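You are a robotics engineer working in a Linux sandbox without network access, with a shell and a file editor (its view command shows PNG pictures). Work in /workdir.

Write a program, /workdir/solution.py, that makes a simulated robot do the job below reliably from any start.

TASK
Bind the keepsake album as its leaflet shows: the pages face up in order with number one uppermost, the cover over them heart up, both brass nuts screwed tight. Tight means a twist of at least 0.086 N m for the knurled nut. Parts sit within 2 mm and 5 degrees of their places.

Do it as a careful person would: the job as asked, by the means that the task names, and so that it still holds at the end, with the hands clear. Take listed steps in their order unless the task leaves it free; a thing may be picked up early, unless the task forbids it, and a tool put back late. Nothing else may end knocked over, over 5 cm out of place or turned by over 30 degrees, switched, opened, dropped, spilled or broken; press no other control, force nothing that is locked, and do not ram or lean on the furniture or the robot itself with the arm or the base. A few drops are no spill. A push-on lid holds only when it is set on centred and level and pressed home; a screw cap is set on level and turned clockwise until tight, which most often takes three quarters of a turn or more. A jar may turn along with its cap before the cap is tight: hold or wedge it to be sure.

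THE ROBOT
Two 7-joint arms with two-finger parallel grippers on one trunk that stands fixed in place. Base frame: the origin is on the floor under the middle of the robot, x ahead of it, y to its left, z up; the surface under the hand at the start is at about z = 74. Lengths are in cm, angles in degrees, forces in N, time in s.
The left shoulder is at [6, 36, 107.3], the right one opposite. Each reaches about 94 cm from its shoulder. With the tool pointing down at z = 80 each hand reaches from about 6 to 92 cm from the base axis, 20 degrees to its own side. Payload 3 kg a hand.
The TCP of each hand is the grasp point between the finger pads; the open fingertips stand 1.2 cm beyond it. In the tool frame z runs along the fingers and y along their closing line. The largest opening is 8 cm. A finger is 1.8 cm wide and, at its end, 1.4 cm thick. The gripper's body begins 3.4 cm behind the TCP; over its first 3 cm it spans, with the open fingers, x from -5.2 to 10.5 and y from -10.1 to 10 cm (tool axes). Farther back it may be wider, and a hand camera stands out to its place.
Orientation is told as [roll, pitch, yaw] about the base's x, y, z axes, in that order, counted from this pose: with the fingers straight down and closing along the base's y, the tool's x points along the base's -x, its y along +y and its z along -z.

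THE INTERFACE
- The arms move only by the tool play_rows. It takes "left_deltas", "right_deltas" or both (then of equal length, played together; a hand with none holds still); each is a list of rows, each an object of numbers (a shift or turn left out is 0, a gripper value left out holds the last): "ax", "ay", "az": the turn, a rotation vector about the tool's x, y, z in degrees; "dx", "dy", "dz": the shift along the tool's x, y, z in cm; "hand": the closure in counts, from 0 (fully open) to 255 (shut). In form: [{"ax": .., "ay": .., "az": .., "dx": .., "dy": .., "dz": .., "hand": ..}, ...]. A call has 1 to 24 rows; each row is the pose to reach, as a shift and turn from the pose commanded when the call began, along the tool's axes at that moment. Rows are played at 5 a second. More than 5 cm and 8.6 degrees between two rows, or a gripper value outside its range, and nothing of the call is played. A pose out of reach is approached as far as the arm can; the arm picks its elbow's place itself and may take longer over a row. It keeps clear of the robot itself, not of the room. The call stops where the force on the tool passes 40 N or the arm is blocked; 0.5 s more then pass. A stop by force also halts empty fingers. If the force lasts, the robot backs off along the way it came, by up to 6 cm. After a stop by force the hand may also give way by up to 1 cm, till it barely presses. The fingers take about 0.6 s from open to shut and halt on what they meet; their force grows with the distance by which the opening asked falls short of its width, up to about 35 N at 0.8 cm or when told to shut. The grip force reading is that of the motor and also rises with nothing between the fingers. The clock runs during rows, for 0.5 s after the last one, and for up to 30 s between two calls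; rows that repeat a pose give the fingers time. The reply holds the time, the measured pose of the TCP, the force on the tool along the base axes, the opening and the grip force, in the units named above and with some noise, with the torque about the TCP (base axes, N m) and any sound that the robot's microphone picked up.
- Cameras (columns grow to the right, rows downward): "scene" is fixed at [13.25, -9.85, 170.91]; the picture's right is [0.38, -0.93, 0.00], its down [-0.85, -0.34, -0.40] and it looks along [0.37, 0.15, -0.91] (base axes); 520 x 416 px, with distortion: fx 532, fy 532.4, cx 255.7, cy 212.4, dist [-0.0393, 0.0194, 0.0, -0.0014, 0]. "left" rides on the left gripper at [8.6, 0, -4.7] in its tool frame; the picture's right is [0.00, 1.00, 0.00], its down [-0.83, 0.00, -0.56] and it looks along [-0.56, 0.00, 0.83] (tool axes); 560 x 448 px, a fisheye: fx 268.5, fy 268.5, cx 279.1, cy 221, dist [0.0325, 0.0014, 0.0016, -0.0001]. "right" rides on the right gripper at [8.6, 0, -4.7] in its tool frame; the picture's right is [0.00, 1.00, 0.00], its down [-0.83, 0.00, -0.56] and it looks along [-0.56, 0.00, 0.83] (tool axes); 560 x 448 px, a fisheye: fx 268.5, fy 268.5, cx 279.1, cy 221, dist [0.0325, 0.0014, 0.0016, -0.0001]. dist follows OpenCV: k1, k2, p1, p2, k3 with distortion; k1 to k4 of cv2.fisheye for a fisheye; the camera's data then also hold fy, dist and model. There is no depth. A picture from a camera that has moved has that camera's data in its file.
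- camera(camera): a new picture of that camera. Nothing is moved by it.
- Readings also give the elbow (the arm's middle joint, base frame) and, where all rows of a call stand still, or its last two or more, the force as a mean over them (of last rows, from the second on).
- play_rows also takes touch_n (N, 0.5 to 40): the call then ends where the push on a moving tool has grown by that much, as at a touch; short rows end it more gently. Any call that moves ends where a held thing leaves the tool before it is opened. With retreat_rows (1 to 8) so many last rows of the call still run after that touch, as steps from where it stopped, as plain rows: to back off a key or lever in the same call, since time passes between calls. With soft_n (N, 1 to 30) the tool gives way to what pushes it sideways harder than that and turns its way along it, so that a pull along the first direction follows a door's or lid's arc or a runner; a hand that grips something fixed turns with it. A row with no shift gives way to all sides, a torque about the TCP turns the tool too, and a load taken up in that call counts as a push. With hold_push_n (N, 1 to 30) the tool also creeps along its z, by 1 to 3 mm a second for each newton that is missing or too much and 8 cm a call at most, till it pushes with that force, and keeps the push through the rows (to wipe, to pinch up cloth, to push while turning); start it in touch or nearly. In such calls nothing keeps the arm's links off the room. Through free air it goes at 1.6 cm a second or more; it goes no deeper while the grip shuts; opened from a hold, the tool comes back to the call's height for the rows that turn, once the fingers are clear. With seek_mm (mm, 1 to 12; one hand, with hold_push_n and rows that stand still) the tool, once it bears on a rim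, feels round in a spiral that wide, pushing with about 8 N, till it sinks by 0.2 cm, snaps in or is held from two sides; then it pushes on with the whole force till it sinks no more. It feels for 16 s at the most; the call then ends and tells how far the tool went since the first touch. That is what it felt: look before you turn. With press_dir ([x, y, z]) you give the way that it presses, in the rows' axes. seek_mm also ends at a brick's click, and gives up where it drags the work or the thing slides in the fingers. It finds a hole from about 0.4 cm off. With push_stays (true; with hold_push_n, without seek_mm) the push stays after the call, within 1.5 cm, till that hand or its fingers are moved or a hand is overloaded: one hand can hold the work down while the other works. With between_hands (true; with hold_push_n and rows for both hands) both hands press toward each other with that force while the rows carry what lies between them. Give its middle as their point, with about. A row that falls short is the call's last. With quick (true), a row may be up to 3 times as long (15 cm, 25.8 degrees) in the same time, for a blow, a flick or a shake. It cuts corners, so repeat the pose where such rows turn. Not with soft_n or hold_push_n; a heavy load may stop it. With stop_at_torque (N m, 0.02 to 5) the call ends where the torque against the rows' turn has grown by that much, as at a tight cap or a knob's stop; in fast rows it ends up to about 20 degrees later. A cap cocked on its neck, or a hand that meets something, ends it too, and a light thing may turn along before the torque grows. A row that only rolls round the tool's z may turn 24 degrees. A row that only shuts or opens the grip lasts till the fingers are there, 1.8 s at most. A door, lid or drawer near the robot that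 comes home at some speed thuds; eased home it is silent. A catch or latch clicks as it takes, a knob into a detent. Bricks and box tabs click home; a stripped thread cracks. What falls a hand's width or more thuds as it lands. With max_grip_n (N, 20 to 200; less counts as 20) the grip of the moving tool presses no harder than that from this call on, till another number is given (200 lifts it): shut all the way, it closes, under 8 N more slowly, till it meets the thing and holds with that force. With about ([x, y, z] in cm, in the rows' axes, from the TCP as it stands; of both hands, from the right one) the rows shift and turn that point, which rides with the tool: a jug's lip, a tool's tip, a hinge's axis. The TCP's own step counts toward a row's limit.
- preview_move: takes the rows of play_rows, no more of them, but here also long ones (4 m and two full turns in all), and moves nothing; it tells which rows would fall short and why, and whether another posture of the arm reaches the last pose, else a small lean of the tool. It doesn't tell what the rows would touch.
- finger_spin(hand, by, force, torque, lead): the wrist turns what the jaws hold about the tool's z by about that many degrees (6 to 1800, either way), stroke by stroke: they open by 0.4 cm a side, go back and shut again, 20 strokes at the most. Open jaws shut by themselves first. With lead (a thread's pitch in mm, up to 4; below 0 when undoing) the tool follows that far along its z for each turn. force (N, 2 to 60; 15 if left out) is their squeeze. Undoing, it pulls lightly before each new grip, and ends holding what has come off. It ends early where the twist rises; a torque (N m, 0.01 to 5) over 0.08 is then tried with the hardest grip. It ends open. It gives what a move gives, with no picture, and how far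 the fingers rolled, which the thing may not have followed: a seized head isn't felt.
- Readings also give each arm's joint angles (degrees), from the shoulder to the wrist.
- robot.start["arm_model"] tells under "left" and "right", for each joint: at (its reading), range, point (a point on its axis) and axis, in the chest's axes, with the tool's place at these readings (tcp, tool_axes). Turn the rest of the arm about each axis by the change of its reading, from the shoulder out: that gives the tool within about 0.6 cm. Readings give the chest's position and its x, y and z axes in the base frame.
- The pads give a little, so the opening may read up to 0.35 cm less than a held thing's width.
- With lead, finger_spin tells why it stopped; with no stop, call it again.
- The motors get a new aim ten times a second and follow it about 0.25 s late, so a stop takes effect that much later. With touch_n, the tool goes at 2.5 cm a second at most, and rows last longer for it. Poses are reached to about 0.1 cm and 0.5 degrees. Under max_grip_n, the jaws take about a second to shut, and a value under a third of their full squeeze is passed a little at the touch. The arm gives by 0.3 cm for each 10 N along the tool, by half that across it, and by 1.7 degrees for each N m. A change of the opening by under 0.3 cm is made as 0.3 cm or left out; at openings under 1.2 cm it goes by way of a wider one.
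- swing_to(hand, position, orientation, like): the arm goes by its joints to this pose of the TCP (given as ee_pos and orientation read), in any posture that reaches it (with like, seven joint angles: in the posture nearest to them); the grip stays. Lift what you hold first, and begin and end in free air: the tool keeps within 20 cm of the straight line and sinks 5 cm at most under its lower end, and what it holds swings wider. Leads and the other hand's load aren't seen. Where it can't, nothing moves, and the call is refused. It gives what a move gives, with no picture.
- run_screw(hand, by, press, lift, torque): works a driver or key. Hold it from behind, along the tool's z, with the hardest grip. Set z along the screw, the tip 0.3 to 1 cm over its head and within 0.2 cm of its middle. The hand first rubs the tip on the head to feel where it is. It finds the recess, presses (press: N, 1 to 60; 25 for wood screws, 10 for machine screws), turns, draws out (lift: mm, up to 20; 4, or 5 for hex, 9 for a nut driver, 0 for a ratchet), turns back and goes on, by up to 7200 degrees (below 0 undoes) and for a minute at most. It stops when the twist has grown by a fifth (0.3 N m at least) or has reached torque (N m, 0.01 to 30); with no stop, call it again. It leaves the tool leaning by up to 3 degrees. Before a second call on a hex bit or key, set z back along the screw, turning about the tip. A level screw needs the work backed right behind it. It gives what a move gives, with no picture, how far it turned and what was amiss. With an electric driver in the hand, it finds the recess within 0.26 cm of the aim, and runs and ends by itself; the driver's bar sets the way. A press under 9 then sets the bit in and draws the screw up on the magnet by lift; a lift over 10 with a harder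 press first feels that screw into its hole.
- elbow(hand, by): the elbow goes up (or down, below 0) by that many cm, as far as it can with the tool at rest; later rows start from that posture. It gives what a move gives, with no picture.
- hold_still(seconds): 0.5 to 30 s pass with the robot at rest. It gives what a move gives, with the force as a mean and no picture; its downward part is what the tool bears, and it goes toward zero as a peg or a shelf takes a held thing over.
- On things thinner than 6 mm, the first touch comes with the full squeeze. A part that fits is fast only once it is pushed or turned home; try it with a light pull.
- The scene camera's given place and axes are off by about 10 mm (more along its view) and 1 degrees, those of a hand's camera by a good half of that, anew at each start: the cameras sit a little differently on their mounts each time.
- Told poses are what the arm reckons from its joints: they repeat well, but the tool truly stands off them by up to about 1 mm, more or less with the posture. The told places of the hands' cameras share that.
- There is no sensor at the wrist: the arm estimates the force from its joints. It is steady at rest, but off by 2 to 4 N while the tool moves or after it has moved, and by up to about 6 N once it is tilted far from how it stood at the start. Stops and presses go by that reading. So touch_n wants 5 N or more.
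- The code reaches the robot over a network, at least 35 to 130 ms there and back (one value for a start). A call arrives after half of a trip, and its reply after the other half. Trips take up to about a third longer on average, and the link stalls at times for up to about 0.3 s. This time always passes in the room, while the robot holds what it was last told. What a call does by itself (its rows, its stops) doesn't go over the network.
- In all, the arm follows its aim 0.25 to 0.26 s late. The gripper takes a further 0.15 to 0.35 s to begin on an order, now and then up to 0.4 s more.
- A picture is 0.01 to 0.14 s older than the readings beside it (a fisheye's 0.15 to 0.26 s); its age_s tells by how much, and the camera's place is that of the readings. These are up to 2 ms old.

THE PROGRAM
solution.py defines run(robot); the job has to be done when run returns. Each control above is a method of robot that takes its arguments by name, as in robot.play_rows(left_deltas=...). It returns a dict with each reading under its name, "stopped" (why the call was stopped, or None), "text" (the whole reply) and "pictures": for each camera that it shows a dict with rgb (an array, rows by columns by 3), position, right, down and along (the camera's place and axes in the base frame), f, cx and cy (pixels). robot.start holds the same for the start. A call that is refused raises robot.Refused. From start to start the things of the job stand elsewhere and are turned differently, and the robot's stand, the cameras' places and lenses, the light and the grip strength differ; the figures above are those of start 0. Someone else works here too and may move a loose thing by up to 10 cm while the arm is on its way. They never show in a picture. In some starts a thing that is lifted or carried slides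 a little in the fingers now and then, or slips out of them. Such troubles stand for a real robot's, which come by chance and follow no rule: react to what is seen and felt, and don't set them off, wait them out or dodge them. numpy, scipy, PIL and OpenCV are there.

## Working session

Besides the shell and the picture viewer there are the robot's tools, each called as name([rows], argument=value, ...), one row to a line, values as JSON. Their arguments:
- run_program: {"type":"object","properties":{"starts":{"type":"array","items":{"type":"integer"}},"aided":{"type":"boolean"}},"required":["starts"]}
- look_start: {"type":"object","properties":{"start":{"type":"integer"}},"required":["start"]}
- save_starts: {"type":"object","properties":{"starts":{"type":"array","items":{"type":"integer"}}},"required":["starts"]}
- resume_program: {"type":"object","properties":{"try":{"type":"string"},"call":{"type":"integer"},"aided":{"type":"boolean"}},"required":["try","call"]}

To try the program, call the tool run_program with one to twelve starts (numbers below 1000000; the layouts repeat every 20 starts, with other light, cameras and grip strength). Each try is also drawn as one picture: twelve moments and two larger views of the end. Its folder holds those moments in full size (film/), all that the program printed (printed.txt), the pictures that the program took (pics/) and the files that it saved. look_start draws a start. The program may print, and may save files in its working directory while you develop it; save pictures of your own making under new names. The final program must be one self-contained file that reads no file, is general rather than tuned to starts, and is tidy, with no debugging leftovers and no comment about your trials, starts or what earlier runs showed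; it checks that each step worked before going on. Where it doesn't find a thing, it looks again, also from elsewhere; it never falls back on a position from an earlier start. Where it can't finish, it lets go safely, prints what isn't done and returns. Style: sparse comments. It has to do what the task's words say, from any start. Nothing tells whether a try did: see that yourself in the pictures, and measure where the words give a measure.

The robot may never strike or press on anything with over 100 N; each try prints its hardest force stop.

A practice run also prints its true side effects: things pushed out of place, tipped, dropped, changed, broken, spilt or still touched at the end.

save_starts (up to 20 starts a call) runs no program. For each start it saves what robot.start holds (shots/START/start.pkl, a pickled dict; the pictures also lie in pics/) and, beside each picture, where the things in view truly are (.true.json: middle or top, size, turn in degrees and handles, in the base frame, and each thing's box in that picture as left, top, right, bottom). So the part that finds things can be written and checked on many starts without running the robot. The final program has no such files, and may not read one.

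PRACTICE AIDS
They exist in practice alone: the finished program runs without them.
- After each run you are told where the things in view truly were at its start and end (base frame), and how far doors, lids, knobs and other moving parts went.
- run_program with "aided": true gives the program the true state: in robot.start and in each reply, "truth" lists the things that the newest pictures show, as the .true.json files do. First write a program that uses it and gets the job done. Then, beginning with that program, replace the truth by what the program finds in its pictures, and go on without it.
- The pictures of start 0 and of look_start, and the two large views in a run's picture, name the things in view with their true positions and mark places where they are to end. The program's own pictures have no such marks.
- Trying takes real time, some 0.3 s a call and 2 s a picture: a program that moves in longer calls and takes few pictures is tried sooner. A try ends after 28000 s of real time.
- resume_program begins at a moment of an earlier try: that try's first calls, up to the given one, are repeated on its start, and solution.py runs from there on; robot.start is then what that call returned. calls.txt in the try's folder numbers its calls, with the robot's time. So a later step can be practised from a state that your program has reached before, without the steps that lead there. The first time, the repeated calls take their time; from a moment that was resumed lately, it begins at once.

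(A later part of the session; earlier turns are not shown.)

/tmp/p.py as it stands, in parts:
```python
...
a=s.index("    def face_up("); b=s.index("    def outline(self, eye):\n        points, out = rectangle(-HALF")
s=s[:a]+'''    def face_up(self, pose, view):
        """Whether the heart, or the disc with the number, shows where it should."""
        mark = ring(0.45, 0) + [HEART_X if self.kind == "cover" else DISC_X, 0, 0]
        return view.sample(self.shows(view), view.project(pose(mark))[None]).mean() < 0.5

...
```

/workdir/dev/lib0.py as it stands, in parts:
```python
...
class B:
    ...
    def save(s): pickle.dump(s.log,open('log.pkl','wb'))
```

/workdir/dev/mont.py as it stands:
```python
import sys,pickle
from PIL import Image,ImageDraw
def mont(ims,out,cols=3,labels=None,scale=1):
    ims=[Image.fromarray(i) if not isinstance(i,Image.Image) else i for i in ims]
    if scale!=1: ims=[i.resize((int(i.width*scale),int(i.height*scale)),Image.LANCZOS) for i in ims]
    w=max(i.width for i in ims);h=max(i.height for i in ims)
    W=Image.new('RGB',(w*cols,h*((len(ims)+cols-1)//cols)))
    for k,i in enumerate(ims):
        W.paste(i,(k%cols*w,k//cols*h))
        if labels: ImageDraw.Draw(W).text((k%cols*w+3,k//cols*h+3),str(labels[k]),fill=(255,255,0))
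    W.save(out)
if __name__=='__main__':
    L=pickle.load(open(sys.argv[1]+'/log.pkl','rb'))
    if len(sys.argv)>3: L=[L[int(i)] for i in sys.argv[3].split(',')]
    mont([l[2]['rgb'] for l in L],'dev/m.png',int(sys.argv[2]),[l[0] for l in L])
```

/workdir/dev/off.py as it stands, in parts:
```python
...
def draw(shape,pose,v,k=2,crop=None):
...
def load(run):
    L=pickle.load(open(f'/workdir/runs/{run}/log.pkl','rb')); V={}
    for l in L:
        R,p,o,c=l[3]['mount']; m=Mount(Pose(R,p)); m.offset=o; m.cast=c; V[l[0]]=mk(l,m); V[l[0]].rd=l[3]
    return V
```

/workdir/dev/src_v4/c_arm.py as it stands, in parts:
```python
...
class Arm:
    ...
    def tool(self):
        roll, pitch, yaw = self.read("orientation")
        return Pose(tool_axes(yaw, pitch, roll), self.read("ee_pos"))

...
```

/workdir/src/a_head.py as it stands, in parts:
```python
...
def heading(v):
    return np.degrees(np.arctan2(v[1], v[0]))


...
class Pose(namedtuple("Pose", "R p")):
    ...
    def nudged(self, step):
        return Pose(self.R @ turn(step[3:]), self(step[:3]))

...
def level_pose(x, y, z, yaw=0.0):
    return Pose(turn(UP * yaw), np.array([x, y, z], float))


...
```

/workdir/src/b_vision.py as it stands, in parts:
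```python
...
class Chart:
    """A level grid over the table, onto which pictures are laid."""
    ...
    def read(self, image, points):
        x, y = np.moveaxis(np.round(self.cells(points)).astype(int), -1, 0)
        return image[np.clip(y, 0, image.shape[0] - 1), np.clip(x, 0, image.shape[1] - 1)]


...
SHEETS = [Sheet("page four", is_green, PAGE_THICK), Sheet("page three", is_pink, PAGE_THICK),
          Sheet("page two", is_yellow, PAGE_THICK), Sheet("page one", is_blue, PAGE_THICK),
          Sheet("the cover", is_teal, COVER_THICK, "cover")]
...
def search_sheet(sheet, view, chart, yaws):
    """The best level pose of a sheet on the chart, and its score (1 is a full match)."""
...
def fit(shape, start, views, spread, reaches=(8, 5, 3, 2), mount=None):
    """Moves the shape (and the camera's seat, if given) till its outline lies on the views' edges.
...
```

```bash
cd /workdir && for s in 252 245; do echo == $s; grep -v 'fit \|held_sheet\|measure_posts\|is_seated\|changed by' runs/019_start$s/trace.txt | sed 's/  */ /g; s/d nut.*//; s/posts\[.*//' | sed -n '/bind \[page four/,$p' | cut -c1-140 | head -130; done
```

```text
== 252
[38 t46] > bind [page four]
 [46] locate_sheet -> V four[57.7, -25.6, 76.1] y-90.0 t0
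 [48] lower -> 0.00 
 [49] pick_sheet -> <[ 0.03 -0. 0.65] rf[0. 0. 0.]> four[57.7, -25.6, 76.1] y-90.0 t1
 CHAOS drop at 3.0 3.1 -7
 [55] thread_sheet -> False four[47.1, 2.5, 77.1] y-96.0 t16
The fingers have lost page four; looking for it.
 [62] locate_sheet -> V four[47.1, 2.5, 77.1] y-96.0 t16
 [64] lower -> 0.00 
 [65] pick_sheet -> <[0. 0. 0.88] rf[0. 0. 0.]> four[47.0, 2.5, 77.1] y-96.0 t15
 [73] lower -> 0.00 
 [76] lower -> 0.00 
 [77] thread_sheet -> True four[50.3, -0.6, 75.6] y-90.0 t0
[80] bind -> None four[50.3, -0.6, 75.6] y-90.0 t0
[80 t102] > bind [page three]
 [82 t109] > calibrate [left]
 [103] calibrate -> Fit(<[47.69 24.39 76.31] r[ 0.1 -0.4 89.9]> 0.92) 
 [103] calibrate -> None 
 [110] locate_sheet -> V three[47.7, 24.4, 76.1] y-90.0 t0
 [112] lower -> 0.00 
 [113] pick_sheet -> <[ 0. -0. 0.59] rf[0. 0. 0.]> three[47.7, 24.4, 76.1] y-90.0 t1
 CHAOS drop at 0.4 3.9 7
 [117] thread_sheet -> False three[46.0, -0.1, 75.7] y-81.0 t9
The fingers have lost page three; looking for it.
 [124] locate_sheet -> V three[46.0, -0.1, 75.7] y-81.0 t9
 [127] lower -> 0.18 
 [129] pick_sheet -> <[-2.01 0. 1.06] rf[0. 0. 0.]> three[46.0, -0.1, 75.7] y-82.0 t9
 [131] STOP play_rows stopped in row 4 (left hand): the held thing left the tool; the commanded pose is now the measured one
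 [133] thread_sheet -> False three[47.2, 1.3, 76.8] y-75.0 t33
The fingers have lost page three; looking for it.
 [140] locate_sheet -> V three[47.2, 1.3, 76.8] y-75.0 t33
 [140 t181] > topple_sheet [left <[47.12 1.21 76.98] r[-24.2 -28.8 101.9]>]
 [143] lower -> 0.00 
 [145] topple_sheet -> None 
 [145] pick_sheet -> None three[44.6, 0.7, 75.5] y-82.0 t7
 [152] locate_sheet -> V three[44.6, 0.7, 75.5] y-82.0 t7
 [154] lower -> 0.00 
 [155] pick_sheet -> <[-1. -0. 0.9] rf[0. 0. 0.]> three[44.6, 0.7, 75.6] y-81.0 t8
 [163] lower -> 0.00 
 [166] lower -> 0.00 
 [167] thread_sheet -> True three[50.3, -0.6, 75.9] y-90.0 t0
[170] bind -> None three[50.3, -0.6, 75.9] y-90.0 t0
[170 t225] > bind [page two]
 [178] locate_sheet -> V e two[57.7, 24.4, 76.1] y-90.0 t0
 [180] lower -> 0.00 
 [181] pick_sheet -> <[0.02 0. 0.64] rf[0. 0. 0.]> e two[57.7, 24.4, 76.1] y-90.0 t1
 CHAOS drop at -2.7 -4.0 -3
 [185] thread_sheet -> False e two[54.4, -3.3, 75.9] y-93.0 t15
The fingers have lost page two; looking for it.
 [192] locate_sheet -> V e two[54.4, -3.3, 75.9] y-93.0 t15
 [192 t252] > topple_sheet [left <[54.4 -3.31 76.14] r[11.9 12. 86.3]>]
 [195] lower -> 0.00 
 [197] topple_sheet -> None 
 [197] pick_sheet -> None e two[56.1, -3.4, 75.3] y-89.0 t5
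 [204] locate_sheet -> V e two[56.1, -3.4, 75.3] y-89.0 t5
 [207] lower -> 0.55 
 [208] pick_sheet -> None e two[56.1, -3.4, 75.3] y-89.0 t5
 [215] locate_sheet -> V e two[56.1, -3.4, 75.3] y-89.0 t5
 [218] lower -> 0.54 
 [219 t291] > topple_sheet [left <[56.11 -3.48 75.54] r[ 4. 3.4 90.6]>]
 [223] lower -> 0.70 
 [226] topple_sheet -> None 
 [226] pick_sheet -> None e two[56.1, -3.4, 75.3] y-89.0 t5
 [233] locate_sheet -> V e two[56.1, -3.4, 75.3] y-89.0 t5
 [236] lower -> 0.55 
 [237 t321] > topple_sheet [left <[56.12 -3.48 75.53] r[ 4.1 3.6 90.6]>]
 [241] lower -> 0.71 
 [244] topple_sheet -> None 
 [244] pick_sheet -> None e two[56.1, -3.4, 75.3] y-89.0 t5
 [251] locate_sheet -> V e two[56.1, -3.4, 75.3] y-89.0 t5
 [254] lower -> 0.58 
 [255 t351] > topple_sheet [left <[56.12 -3.48 75.53] r[ 3.9 3.3 90.6]>]
 [259] lower -> 0.72 
 [262] topple_sheet -> None 
 [262] pick_sheet -> None e two[56.1, -3.4, 75.3] y-89.0 t5
 [269] locate_sheet -> V e two[56.1, -3.4, 75.3] y-89.0 t5
 [272] lower -> 0.52 
 [273 t380] > topple_sheet [left <[56.13 -3.48 75.52] r[ 4.2 3.7 90.6]>]
 [277] lower -> 0.72 
 [280] topple_sheet -> None 
 [280] pick_sheet -> None e two[56.1, -3.4, 75.3] y-89.0 t5
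 [287] locate_sheet -> V e two[56.1, -3.4, 75.3] y-89.0 t5
 [290] lower -> 0.51 
 [291 t409] > topple_sheet [left <[56.13 -3.46 75.54] r[ 4.4 3.7 90.6]>]
 [295] lower -> 0.71 
 [298] topple_sheet -> None 
 [298] pick_sheet -> None e two[56.1, -3.4, 75.3] y-89.0 t5
 [305] locate_sheet -> V e two[56.1, -3.4, 75.3] y-89.0 t5
 [308] lower -> 0.55 
 [309 t439] > topple_sheet [left <[56.12 -3.48 75.53] r[ 4.1 3.5 90.6]>]
 [313] lower -> 0.70 
 [316] topple_sheet -> None 
 [316] pick_sheet -> None e two[56.1, -3.4, 75.3] y-89.0 t5
 [323] locate_sheet -> V e two[56.1, -3.4, 75.3] y-89.0 t5
 [326] lower -> 0.56 
 [327 t469] > topple_sheet [left <[56.13 -3.48 75.53] r[ 4. 3.4 90.6]>]
 [331] lower -> 0.71 
 [334] topple_sheet -> None 
 [334] pick_sheet -> None e two[56.1, -3.4, 75.3] y-89.0 t5
 [341] locate_sheet -> V e two[56.1, -3.4, 75.3] y-89.0 t5
 [344] lower -> 0.56 
 [345 t499] > topple_sheet [left <[56.12 -3.47 75.52] r[ 3.7 3.1 90.7]>]
 [349] lower -> 0.74 
 [352] topple_sheet -> None 
 [352] pick_sheet -> None e two[56.1, -3.4, 75.3] y-89.0 t5
 [359] locate_sheet -> V e two[56.1, -3.4, 75.3] y-89.0 t5
 [362] lower -> 0.54 
 [363 t528] > topple_sheet [left <[56.15 -3.48 75.53] r[ 4.2 3.5 90.6]>]
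 [367] lower -> 0.71 
 [370] topple_sheet -> None 
 [370] pick_sheet -> None e two[56.1, -3.4, 75.3] y-89.0 t5
Stopped: page two could not be put on the posts face up. Not done: page two is not on the posts; page one is not on the posts; the cover is 
[370] put_back -> None 
[371] put_back -> None 
== 245
[38 t45] > bind [page four]
 [46] locate_sheet -> V four[57.7, -30.6, 76.1] y-90.0 t0
 [48] lower -> 0.00 
 [49] pick_sheet -> <[ 0.02 -0. 0.65] rf[0. 0. 0.]> four[57.7, -30.6, 76.2] y-90.0 t2
 CHAOS drop at -1.6 5.3 8
 [53] thread_sheet -> False four[44.9, -7.2, 75.4] y-83.0 t5
The fingers have lost page four; looking for it.
 [60] locate_sheet -> V four[44.9, -7.2, 75.4] y-83.0 t5
 [63] lower -> 0.00 
 [64] pick_sheet -> <[0.04 0. 0.9 ] rf[0. 0. 0.]> four[44.9, -7.2, 75.4] y-83.0 t4
 [72] lower -> 0.00 
 [75] lower -> 0.00 
 [76] thread_sheet -> True four[50.2, -5.6, 75.6] y-90.0 t0
[79] bind -> None four[50.2, -5.6, 75.6] y-90.0 t0
[79 t96] > bind [page three]
 [81 t101] > calibrate [left]
 [102] calibrate -> Fit(<[47.76 19.44 76.29] r[ 0.1 0. 89.9]> 0.87) 
 [102] calibrate -> None 
 [109] locate_sheet -> V three[47.7, 19.4, 76.1] y-90.0 t0
 [111] lower -> 0.00 
 [112] pick_sheet -> <[-0.01 -0. 0.64] rf[0. 0. 0.]> three[47.8, 19.4, 76.1] y-90.0 t0
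 CHAOS drop at -1.0 -6.1 3
 [116] thread_sheet -> False three[56.3, -6.6, 75.3] y-87.0 t4
The fingers have lost page three; looking for it.
 [123] locate_sheet -> V three[56.3, -6.6, 75.3] y-87.0 t4
 [125] lower -> 0.00 
 [128] pick_sheet -> None three[56.7, -6.6, 75.3] y-87.0 t2
 [135] locate_sheet -> V three[56.7, -6.6, 75.3] y-87.0 t2
 [135 t171] > feel_face [left <[56.77 -6.56 75.5 ] r[ 0. 0. 92.6]>]
 [139] lower -> 0.69 
 [141] feel_face -> <[56.77 -6.56 75.49] r[ 0. 0. 92.6]> 
 [144] lower -> 0.46 
 [145 t188] > drag_sheet [left <[56.77 -6.56 75.49] r[ 0. 0. 92.6]> C A]
 [149] lower -> 0.99 
 [151] drag_sheet -> None 
 [151] pick_sheet -> None three[57.7, -5.3, 75.1] y-88.0 t0
 [158] locate_sheet -> V three[57.7, -5.3, 75.1] y-88.0 t0
 [158 t211] > feel_face [left <[57.78 -5.26 75.3 ] r[ 0. 0. 91.9]>]
 [162] lower -> 0.65 
 [164] feel_face -> <[57.78 -5.26 75.25] r[ 0. 0. 91.9]> 
 [167] lower -> 0.67 
 [168] pick_sheet -> None three[57.7, -5.3, 75.1] y-88.0 t0
 [175] locate_sheet -> V three[57.7, -5.3, 75.1] y-88.0 t0
 [175 t234] > feel_face [left <[57.77 -5.29 75.3 ] r[ 0. 0. 91.9]>]
 [179] lower -> 0.65 
 [181] feel_face -> <[57.77 -5.29 75.25] r[ 0. 0. 91.9]> 
 [184] lower -> 0.69 
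 [185 t251] > drag_sheet [left <[57.77 -5.29 75.25] r[ 0. 0. 91.9]> C A]
 [189] lower -> 1.01 
 [191] drag_sheet -> None 
 [191] pick_sheet -> None three[57.8, -3.3, 75.1] y-88.0 t0
 [198] locate_sheet -> V three[57.8, -3.3, 75.1] y-88.0 t0
 [198 t273] > feel_face [left <[57.84 -3.21 75.29] r[ 0. 0. 92.1]>]
 [202] lower -> 0.64 
 [204] feel_face -> <[57.84 -3.21 75.23] r[ 0. 0. 92.1]> 
 [206] lower -> 0.75 
 [207] pick_sheet -> None three[57.8, -3.3, 75.1] y-88.0 t0
 [214] locate_sheet -> V three[57.8, -3.3, 75.1] y-88.0 t0
 [214 t294] > feel_face [left <[57.86 -3.25 75.32] r[ 0. 0. 92.1]>]
 [218] lower -> 0.62 
 [220] feel_face -> <[57.86 -3.25 75.24] r[ 0. 0. 92.1]> 
 [222] lower -> 0.70 
 [223 t310] > drag_sheet [left <[57.86 -3.25 75.24] r[ 0. 0. 92.1]> C A]
 [227] lower -> 1.00 
 [229] drag_sheet -> None 
 [229] pick_sheet -> None three[57.8, -1.5, 75.1] y-88.0 t0
 [236] locate_sheet -> V three[57.8, -1.5, 75.1] y-88.0 t0
 [236 t332] > feel_face [left <[57.89 -1.49 75.28] r[ 0. 0. 92.1]>]
 [240] lower -> 0.67 
 [242] feel_face -> <[57.89 -1.49 75.25] r[ 0. 0. 92.1]> 
 [244] lower -> 0.69 
 [245] pick_sheet -> None three[57.8, -1.5, 75.1] y-88.0 t0
 [252] locate_sheet -> V three[57.8, -1.5, 75.1] y-88.0 t0
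 [252 t352] > feel_face [left <[57.91 -1.49 75.3 ] r[ 0. 0. 92.1]>]
 [256] lower -> 0.63 
 [258] feel_face -> <[57.91 -1.49 75.23] r[ 0. 0. 92.1]> 
 [260] lower -> 0.67 
 [261 t369] > drag_sheet [left <[57.91 -1.49 75.23] r[ 0. 0. 92.1]> C A]
 [265] lower -> 1.01 
 [267] drag_sheet -> None 
 [267] pick_sheet -> None three[57.9, 0.4, 75.1] y-88.0 t0
 [274] locate_sheet -> V three[57.9, 0.4, 75.1] y-88.0 t0
 [274 t392] > feel_face [left <[57.95 0.42 75.29] r[ 0. 0. 92.1]>]
 [277] lower -> 0.66 
 [279] feel_face -> <[57.95 0.42 75.25] r[ 0. 0. 92.1]> 
 [282] lower -> 0.00 
 [285] pick_sheet -> None three[57.7, 0.3, 75.1] y-86.0 t0
 [292] locate_sheet -> V three[57.7, 0.3, 75.1] y-86.0 t0
 [292 t420] > feel_face [left <[57.72 0.35 75.29] r[ 0. 0. 93.6]>]
 [296] lower -> 0.67 
 [298] feel_face -> <[57.72 0.35 75.26] r[ 0. 0. 93.6]> 
 [301] lower -> 0.28 
 [302 t438] > drag_sheet [left <[57.72 0.35 75.26] r[ 0. 0. 93.6]> C A]
 [306] lower -> 0.98 
 [308] drag_sheet -> None 
 [308] pick_sheet -> None three[57.6, 2.0, 75.1] y-86.0 t0
 [315] locate_sheet -> V three[57.6, 2.0, 75.1] y-86.0 t0
 [315 t462] > feel_face [left <[57.72 2.07 75.3 ] r[ 0. 0. 93.6]>]
 [319] lower -> 0.66 
 [321] feel_face -> <[57.72 2.07 75.26] r[ 0. 0. 93.6]> 
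 [323] lower -> 0.00 
 [324] pick_sheet -> <[-2.03 0. 0.95] rf[0. 0. 0.]> three[57.7, 2.0, 75.1] y-86.0 t0
 [332] lower -> 0.00 
 [335] lower -> 0.00 
 [336] thread_sheet -> True three[50.1, -5.7, 75.9] y-90.0 t0
[339] bind -> None three[50.1, -5.7, 75.9] y-90.0 t0
[339 t496] > bind [page two]
 [347] locate_sheet -> V e two[57.7, 19.4, 76.1] y-90.0 t0
 [349] lower -> 0.00 
 [350] pick_sheet -> <[ 0. -0. 0.68] rf[0. 0. 0.]> e two[57.8, 19.4, 76.2] y-90.0 t3
 CHAOS drop at 6.5 3.0 -1
 [354] thread_sheet -> False e two[47.1, 0.8, 77.0] y-91.0 t45
The fingers have lost page two; looking for it.
 [358] locate_sheet -> None e two[47.1, 0.8, 77.0] y-91.0 t45
 [358 t520] > look_for [page two]
 [362] look_for -> None e two[47.1, 0.8, 77.0] y-91.0 t45
 [366] locate_sheet -> None e two[47.1, 0.8, 77.0] y-91.0 t45
 [366 t532] > look_for [page two]
 [370] look_for -> None e two[47.1, 0.8, 77.0] y-91.0 t45
 [374] locate_sheet -> None e two[47.1, 0.8, 77.0] y-91.0 t45
 [374 t544] > look_for [page two]
 [378] look_for -> None e two[47.1, 0.8, 77.0] y-91.0 t45
 [382] locate_sheet -> None e two[47.1, 0.8, 77.0] y-91.0 t45
 [382 t555] > look_for [page two]
 [386] look_for -> None e two[47.1, 0.8, 77.0] y-91.0 t45
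 [396] locate_sheet -> None e two[47.1, 0.8, 77.0] y-91.0 t45
 [396 t572] > look_for [page two]
 [414] look_for -> None e two[47.1, 0.8, 77.0] y-91.0 t45
 [418] locate_sheet -> None e two[47.1, 0.8, 77.0] y-91.0 t45
 [418 t598] > look_for [page two]
```

```bash
cd /workdir && for s in 254 250 259 243; do echo == $s; grep 'CHAOS\|pick_sheet\|thread_sheet\|> topple\|> drag\|STOP\|locate_sheet -> None' runs/019_start$s/trace.txt | sed 's/  */ /g; s/d nut.*//; s/posts\[.*//; s/<[^>]*>//; s/_sheet//' | cut -c1-110 | uniq -f1 | head -34; done
```

```text
== 254
 [49] pick ->  four[57.7, -35.6, 76.1] y-90.0 t1
 CHAOS drop at -3.6 -4.9 -7
 [53] thread -> False four[55.1, -14.2, 75.4] y-98.0 t5
 [63] pick ->  four[55.1, -14.2, 75.4] y-98.0 t5
 [75] thread -> True four[50.1, -10.6, 75.6] y-90.0 t0
 [111] pick ->  three[47.7, 14.4, 76.1] y-90.0 t1
 CHAOS drop at 4.6 -4.4 -4
 [115] thread -> False three[54.7, -6.0, 76.4] y-93.0 t29
 [122 t158] > topple [left ]
 [127] pick -> None three[55.8, -6.1, 75.3] y-90.0 t5
 [139] pick -> None three[55.2, -5.9, 75.3] y-86.0 t5
 [148] STOP play_rows stopped in row 4 (left hand): the force on the tool changed by as much as was asked; the
 [149] pick -> None three[55.2, -5.9, 75.3] y-86.0 t5
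 [158] STOP play_rows stopped in row 4 (left hand): the force on the tool changed by as much as was asked; the
 [159 t214] > topple [left ]
 [162] STOP play_rows stopped in row 19 (left hand): the force on the tool changed by as much as was asked; th
 [163] STOP play_rows stopped in row 3 (left hand): the force on the tool changed by as much as was asked; the
 [166] pick -> None three[55.2, -5.9, 75.3] y-86.0 t5
 [175] STOP play_rows stopped in row 4 (left hand): the force on the tool changed by as much as was asked; the
 [176 t243] > topple [left ]
 [179] STOP play_rows stopped in row 18 (left hand): the force on the tool changed by as much as was asked; th
 [180] STOP play_rows stopped in row 3 (left hand): the force on the tool changed by as much as was asked; the
 [183] pick -> None three[55.2, -5.9, 75.3] y-86.0 t5
 [192] STOP play_rows stopped in row 5 (left hand): the force on the tool changed by as much as was asked; the
 [193 t271] > topple [left ]
 [196] STOP play_rows stopped in row 19 (left hand): the force on the tool changed by as much as was asked; th
 [197] STOP play_rows stopped in row 3 (left hand): the force on the tool changed by as much as was asked; the
 [200] pick -> None three[55.2, -5.8, 75.3] y-86.0 t5
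 [209] STOP play_rows stopped in row 4 (left hand): the force on the tool changed by as much as was asked; the
 [210 t300] > topple [left ]
 [213] STOP play_rows stopped in row 20 (left hand): the force on the tool changed by as much as was asked; th
 [214] STOP play_rows stopped in row 3 (left hand): the force on the tool changed by as much as was asked; the
 [217] pick -> None three[55.2, -5.8, 75.3] y-86.0 t5
 [226] STOP play_rows stopped in row 4 (left hand): the force on the tool changed by as much as was asked; the
== 250
 [49] pick ->  four[62.7, -25.6, 76.1] y-90.0 t0
 CHAOS drop at 8.4 3.8 -2
 [55] thread -> False four[51.1, 7.7, 76.6] y-91.0 t33
 [74] locate -> None four[51.1, 7.7, 76.6] y-91.0 t33
 [88 t116] > topple [right ]
 [93] pick -> None four[50.2, 7.8, 75.4] y-91.0 t6
 [102] STOP play_rows stopped in row 8 (right hand): the force on the tool changed by as much as was asked; th
 [103] STOP play_rows stopped in row 3 (right hand): the force on the tool changed by as much as was asked; th
 [104] pick -> None four[50.2, 7.8, 75.4] y-91.0 t6
 [113] STOP play_rows stopped in row 6 (right hand): the force on the tool changed by as much as was asked; th
 [114] STOP play_rows stopped in row 4 (right hand): the force on the tool changed by as much as was asked; th
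 [115 t157] > topple [right ]
 [120] pick -> None four[48.5, 7.8, 75.1] y-91.0 t0
 [130] STOP play_rows stopped in row 8 (right hand): the force on the tool changed by as much as was asked; th
 [131] STOP play_rows stopped in row 4 (right hand): the force on the tool changed by as much as was asked; th
 [136] pick ->  four[48.5, 7.8, 75.1] y-91.0 t0
 [148] thread -> True four[55.3, -0.6, 75.6] y-90.0 t0
 [184] pick ->  three[52.7, 24.4, 76.1] y-90.0 t0
 CHAOS drop at -1.8 5.0 -2
 [188] thread -> False three[50.2, -2.4, 75.5] y-92.0 t9
 [198] pick ->  three[50.3, -2.4, 75.5] y-92.0 t9
 [210] thread -> True three[55.2, -0.6, 75.9] y-91.0 t0
 [224] pick ->  e two[62.7, 24.4, 76.1] y-90.0 t0
 CHAOS drop at -4.2 -5.2 1
 [228] thread -> False e two[60.4, -4.9, 75.7] y-90.0 t13
 [235 t320] > topple [left ]
 [240] pick -> None e two[60.9, -4.8, 75.3] y-90.0 t5
 [249] STOP play_rows stopped in row 6 (left hand): the force on the tool changed by as much as was asked; the
 [250] STOP play_rows stopped in row 4 (left hand): the force on the tool changed by as much as was asked; the
 [251] pick -> None e two[60.9, -4.8, 75.3] y-90.0 t5
 [260] STOP play_rows stopped in row 5 (left hand): the force on the tool changed by as much as was asked; the
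 [261] STOP play_rows stopped in row 4 (left hand): the force on the tool changed by as much as was asked; the
 [262 t359] > topple [left ]
 [265] STOP play_rows stopped in row 19 (left hand): the force on the tool changed by as much as was asked; th
== 259
 [49] pick ->  four[57.7, -20.6, 76.1] y-90.0 t1
 CHAOS drop at -3.7 -6.0 5
 [53] thread -> False four[56.2, 0.7, 75.3] y-85.0 t4
 [63] pick ->  four[56.2, 0.7, 75.3] y-85.0 t5
 [75] thread -> True four[50.2, 4.4, 75.6] y-90.0 t0
 [111] pick ->  three[47.7, 29.4, 76.1] y-90.0 t1
 [113] STOP play_rows stopped in row 6 (left hand): the held thing left the tool; the commanded pose is now th
 CHAOS drop at 6.5 -3.0 6
 [116] thread -> False three[49.5, 23.3, 76.0] y-88.0 t7
 [129] pick ->  three[49.5, 23.3, 76.0] y-88.0 t7
 [132] STOP play_rows stopped in row 6 (left hand): the held thing left the tool; the commanded pose is now th
 [133] thread -> False three[50.3, 11.9, 77.4] y-88.0 t19
 [137] locate -> None three[50.3, 11.9, 77.4] y-88.0 t19
 [165] pick ->  three[50.3, 11.9, 77.4] y-88.0 t19
 [177] thread -> True three[50.2, 4.4, 75.9] y-90.0 t0
 [191] pick ->  e two[57.7, 29.4, 76.1] y-90.0 t1
 CHAOS drop at -4.1 -4.8 0
 [195] thread -> False e two[55.1, 0.3, 75.7] y-90.0 t14
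 [202 t255] > topple [left ]
 [206] STOP play_rows stopped in row 15 (left hand): the force on the tool changed by as much as was asked; th
 [207] pick -> None e two[56.0, 0.3, 75.3] y-90.0 t5
 [216] STOP play_rows stopped in row 5 (left hand): the force on the tool changed by as much as was asked; the
 [217] STOP play_rows stopped in row 4 (left hand): the force on the tool changed by as much as was asked; the
 [218] pick -> None e two[56.0, 0.3, 75.3] y-90.0 t5
 [227] STOP play_rows stopped in row 4 (left hand): the force on the tool changed by as much as was asked; the
 [229 t292] > topple [left ]
 [232] STOP play_rows stopped in row 18 (left hand): the force on the tool changed by as much as was asked; th
 [233] STOP play_rows stopped in row 3 (left hand): the force on the tool changed by as much as was asked; the
 [236] pick -> None e two[56.0, 0.3, 75.3] y-90.0 t5
 [245] STOP play_rows stopped in row 5 (left hand): the force on the tool changed by as much as was asked; the
 [246] STOP play_rows stopped in row 3 (left hand): the force on the tool changed by as much as was asked; the
 [247 t322] > topple [left ]
 [250] STOP play_rows stopped in row 17 (left hand): the force on the tool changed by as much as was asked; th
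 [251] STOP play_rows stopped in row 3 (left hand): the force on the tool changed by as much as was asked; the
== 243
 [49] pick ->  four[62.7, -30.6, 76.1] y-90.0 t2
 CHAOS drop at -4.5 -3.7 4
 [53] thread -> False four[58.9, -10.1, 75.5] y-86.0 t5
 [63] pick ->  four[58.9, -10.1, 75.5] y-86.0 t6
 [75] thread -> True four[55.2, -5.5, 75.6] y-90.0 t0
 [111] pick ->  three[52.7, 19.4, 76.1] y-90.0 t1
 CHAOS drop at 6.9 6.1 -3
 [115] thread -> False three[49.1, 1.3, 75.3] y-93.0 t5
 [124] STOP play_rows stopped in row 8 (left hand): the force on the tool changed by as much as was asked; the
 [126] pick ->  three[49.2, 1.4, 75.4] y-92.0 t4
 [138] thread -> True three[55.2, -5.7, 75.9] y-90.0 t0
 [152] pick ->  e two[62.7, 19.4, 76.1] y-90.0 t1
 CHAOS drop at 1.5 -3.0 2
 [156] thread -> False e two[58.8, -3.7, 76.8] y-90.0 t38
 [163 t207] > topple [left ]
 [166] STOP play_rows stopped in row 14 (left hand): the force on the tool changed by as much as was asked; th
 [169] pick -> None e two[61.0, -3.8, 75.3] y-89.0 t5
 [178] STOP play_rows stopped in row 7 (left hand): the force on the tool changed by as much as was asked; the
 [179] STOP play_rows stopped in row 4 (left hand): the force on the tool changed by as much as was asked; the
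 [180] pick -> None e two[61.0, -3.8, 75.3] y-89.0 t5
 [189] STOP play_rows stopped in row 7 (left hand): the force on the tool changed by as much as was asked; the
 [190] STOP play_rows stopped in row 4 (left hand): the force on the tool changed by as much as was asked; the
 [191 t248] > topple [left ]
 [194] STOP play_rows stopped in row 19 (left hand): the force on the tool changed by as much as was asked; th
 [195] STOP play_rows stopped in row 2 (left hand): the force on the tool changed by as much as was asked; the
 [198] pick -> None e two[61.0, -3.8, 75.3] y-89.0 t5
 [207] STOP play_rows stopped in row 7 (left hand): the force on the tool changed by as much as was asked; the
 [208] STOP play_rows stopped in row 4 (left hand): the force on the tool changed by as much as was asked; the
 [209 t280] > topple [left ]
 [212] STOP play_rows stopped in row 18 (left hand): the force on the tool changed by as much as was asked; th
 [213] STOP play_rows stopped in row 3 (left hand): the force on the tool changed by as much as was asked; the
 [216] pick -> None e two[61.0, -3.8, 75.3] y-89.0 t5
 [225] STOP play_rows stopped in row 7 (left hand): the force on the tool changed by as much as was asked; the
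 [226] STOP play_rows stopped in row 4 (left hand): the force on the tool changed by as much as was asked; the
```

```bash
cd /workdir && cat > /tmp/v.py <<'E'
exec(open('dev/off.py').read())
V=load('019_start245'); print([k for k in sorted(V) if k>350])
from PIL import Image
s=SHEETS[2]; ims=[]
for k in (358,366,374,382):
    v=V[k]; near=level_pose(47.1,0.8,76.0,89)
    score,pose=search_sheet(s,v,Chart(near.p,19,near.p[2],4),89+np.arange(0,360,6))
    print(k,v.tool.p,score,pose.p,heading(pose.R[:,0]))
    best=None
    for roll in (0,25,-25,45,-45):
        f=fit(s,pose.nudged([0,0,abs(roll)/45,roll,0,0]),[v],(1,1,1,8,3,5),(14,10,8,5,3,2))
        print('   ',roll,f.share,f.pose.p,f.pose.tilt)
        if best is None or f.share>best.share: best=f
    ims.append(draw(s,best.pose,v,1))
Image.fromarray(np.vstack([np.hstack(ims[:2]),np.hstack(ims[2:])])).save('/tmp/a.png')
E
python3 /tmp/v.py
```

```text
[358, 362, 366, 370, 374, 378, 382, 386, 390, 393, 396, 400, 404, 409, 414, 418, 422, 426, 430, 434, 438, 442, 446, 450, 454, 458]
358 [47.22 -2.96 85.  ] 0.5023622 [48.1   1.05 76.  ] 95.0
    0 0.3872549019607843 [47.72  0.82 75.83] 19.353468994665242
    25 0.35784313725490197 [47.69  0.87 76.82] 26.81826234007764
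    -25 0.9598214285714286 [47.1   0.89 77.18] 44.74288653012904
    45 0.30869565217391304 [47.78  0.87 78.06] 38.497023673559184
    -45 0.9598214285714286 [47.1   0.89 77.18] 44.76112679115954
366 [47.71 -2.99 84.98] 0.48417464 [48.1   1.05 76.  ] 95.0
    0 0.38235294117647056 [47.71  0.8  75.55] 20.004832607311506
    25 0.36764705882352944 [47.7   0.83 76.4 ] 26.548786115158922
    -25 0.9646017699115044 [47.11  0.87 77.16] 44.731691092374184
    45 0.39705882352941174 [47.72  0.78 77.02] 32.303770414335474
    -45 0.9646017699115044 [47.11  0.87 77.16] 44.74650742287301
374 [47.35 -3.01 85.  ] 0.4951826 [48.1   1.05 76.  ] 95.0
    0 0.39705882352941174 [47.72  0.8  75.83] 18.349452183657103
    25 0.35784313725490197 [47.69  0.84 76.85] 26.156590784635856
    -25 0.9730941704035875 [47.1   0.87 77.16] 44.74969100204634
    45 0.3872549019607843 [47.7  0.8 77.1] 29.307097165378142
    -45 0.9730941704035875 [47.1   0.87 77.17] 44.76930527485254
382 [48.03 -2.95 85.04] 0.49743515 [47.85  0.8  76.  ] 89.00000000000001
    0 0.3872549019607843 [47.7   0.84 75.53] 23.958228147664858
    25 0.35784313725490197 [47.72  0.86 76.87] 32.833504735448024
    -25 0.9473684210526315 [47.13  0.89 77.16] 44.75978153976044
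    45 0.35467980295566504 [47.71  0.82 77.08] 34.342675031759775
    -45 0.9429824561403509 [47.13  0.89 77.16] 44.77111827711883
```

View /tmp/a.png

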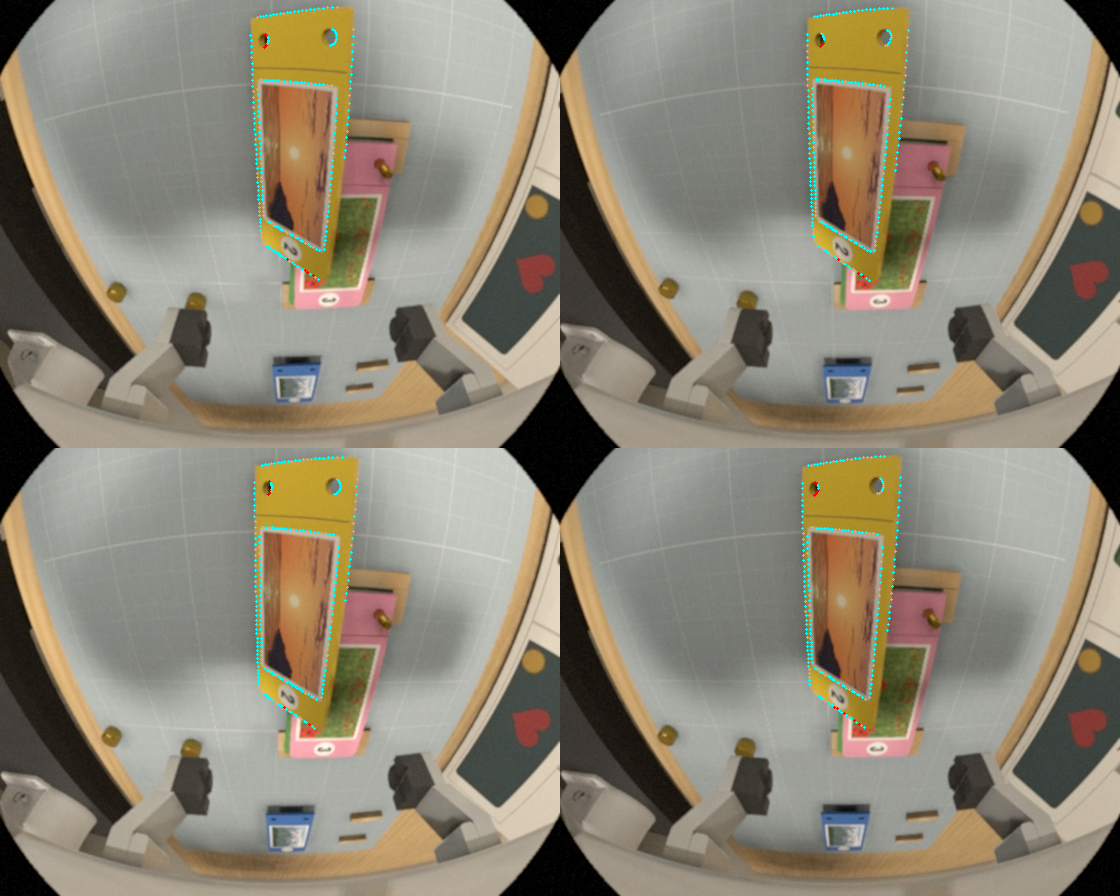

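```bash
cd /workdir && python3 - <<'E'
import json,glob,numpy as np
for d in sorted(glob.glob('shots/*'))[:20]:
    T={}
    for f in glob.glob(d+'/pics/*.true.json'):
        j=json.load(open(f)); j=j if isinstance(j,list) else j.get('things',j)
        for t in j: T[t['name']]=t
    L=T.get('keepsake album leaflet'); A=T.get('back cover with posts'); M=T.get('keepsake album project board')
    if L and A: print(d, {k:v for k,v in L.items() if k not in('box','name')}, A['centre'][0], round(L['centre'][0]-A['centre'][0],1))
print(M)
E
```

```text
shots/0 {'centre': [82.7, -8.1, 87.3], 'size': [42.0, 19.3, 26.5], 'yaw': -94.0, 'tilt': 0, 'foot_top_z': [74.0, 100.5]} 55.2 27.5
shots/1 {'centre': [78.4, 3.2, 87.3], 'size': [42.0, 19.3, 26.5], 'yaw': -97.0, 'tilt': 0, 'foot_top_z': [74.0, 100.5]} 50.2 28.2
shots/10 {'centre': [82.8, -9.6, 87.3], 'size': [42.0, 19.3, 26.5], 'yaw': -87.0, 'tilt': 0, 'foot_top_z': [74.0, 100.5]} 55.2 27.6
shots/11 {'centre': [82.7, -12.2, 87.3], 'size': [42.0, 19.3, 26.5], 'yaw': -86.0, 'tilt': 0, 'foot_top_z': [74.0, 100.5]} 55.2 27.5
shots/12 {'centre': [77.6, -3.3, 87.3], 'size': [42.0, 19.3, 26.5], 'yaw': -92.0, 'tilt': 0, 'foot_top_z': [74.0, 100.5]} 50.2 27.4
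shots/13 {'centre': [77.8, -5.1, 87.3], 'size': [42.0, 19.3, 26.5], 'yaw': -90.0, 'tilt': 0, 'foot_top_z': [74.0, 100.5]} 50.2 27.6
shots/14 {'centre': [75.8, -10.3, 87.3], 'size': [42.0, 19.3, 26.5], 'yaw': -92.0, 'tilt': 0, 'foot_top_z': [74.0, 100.5]} 50.2 25.6
shots/15 {'centre': [77.0, -1.2, 87.3], 'size': [42.0, 19.3, 26.5], 'yaw': -91.0, 'tilt': 0, 'foot_top_z': [74.0, 100.5]} 50.2 26.8
shots/16 {'centre': [77.3, -3.7, 87.3], 'size': [42.0, 19.3, 26.5], 'yaw': -94.0, 'tilt': 0, 'foot_top_z': [74.0, 100.5]} 50.2 27.1
shots/17 {'centre': [76.8, -3.3, 87.3], 'size': [42.0, 19.3, 26.5], 'yaw': -96.0, 'tilt': 0, 'foot_top_z': [74.0, 100.5]} 50.2 26.6
shots/18 {'centre': [88.9, 9.3, 87.3], 'size': [42.0, 19.3, 26.5], 'yaw': -91.0, 'tilt': 0, 'foot_top_z': [74.0, 100.5]} 60.2 28.7
shots/19 {'centre': [78.2, 2.3, 87.3], 'size': [42.0, 19.3, 26.5], 'yaw': -92.0, 'tilt': 0, 'foot_top_z': [74.0, 100.5]} 50.2 28.0
shots/2 {'centre': [77.3, 10.7, 87.3], 'size': [42.0, 19.3, 26.5], 'yaw': -91.0, 'tilt': 0, 'foot_top_z': [74.0, 100.5]} 50.2 27.1
shots/26 {'centre': [75.8, -8.6, 87.3], 'size': [42.0, 19.3, 26.5], 'yaw': -91.0, 'tilt': 0, 'foot_top_z': [74.0, 100.5]} 50.2 25.6
shots/3 {'centre': [82.2, -10.3, 87.3], 'size': [42.0, 19.3, 26.5], 'yaw': -87.0, 'tilt': 0, 'foot_top_z': [74.0, 100.5]} 55.2 27.0
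shots/31 {'centre': [82.7, -12.2, 87.3], 'size': [42.0, 19.3, 26.5], 'yaw': -86.0, 'tilt': 0, 'foot_top_z': [74.0, 100.5]} 55.2 27.5
shots/32 {'centre': [77.6, -3.3, 87.3], 'size': [42.0, 19.3, 26.5], 'yaw': -92.0, 'tilt': 0, 'foot_top_z': [74.0, 100.5]} 50.2 27.4
shots/37 {'centre': [76.8, -3.3, 87.3], 'size': [42.0, 19.3, 26.5], 'yaw': -96.0, 'tilt': 0, 'foot_top_z': [74.0, 100.5]} 50.2 26.6
shots/4 {'centre': [78.7, 3.7, 87.3], 'size': [42.0, 19.3, 26.5], 'yaw': -92.0, 'tilt': 0, 'foot_top_z': [74.0, 100.5]} 50.2 28.5
shots/46 {'centre': [75.8, -8.6, 87.3], 'size': [42.0, 19.3, 26.5], 'yaw': -91.0, 'tilt': 0, 'foot_top_z': [74.0, 100.5]} 50.2 25.6
{'name': 'keepsake album project board', 'centre': [46.2, -5.6, 74.9], 'size': [76.0, 34.0, 1.9], 'yaw': -90.0, 'tilt': 0, 'foot_top_z': [74.0, 75.9], 'box': [-37, -95, 374, 167]}
```

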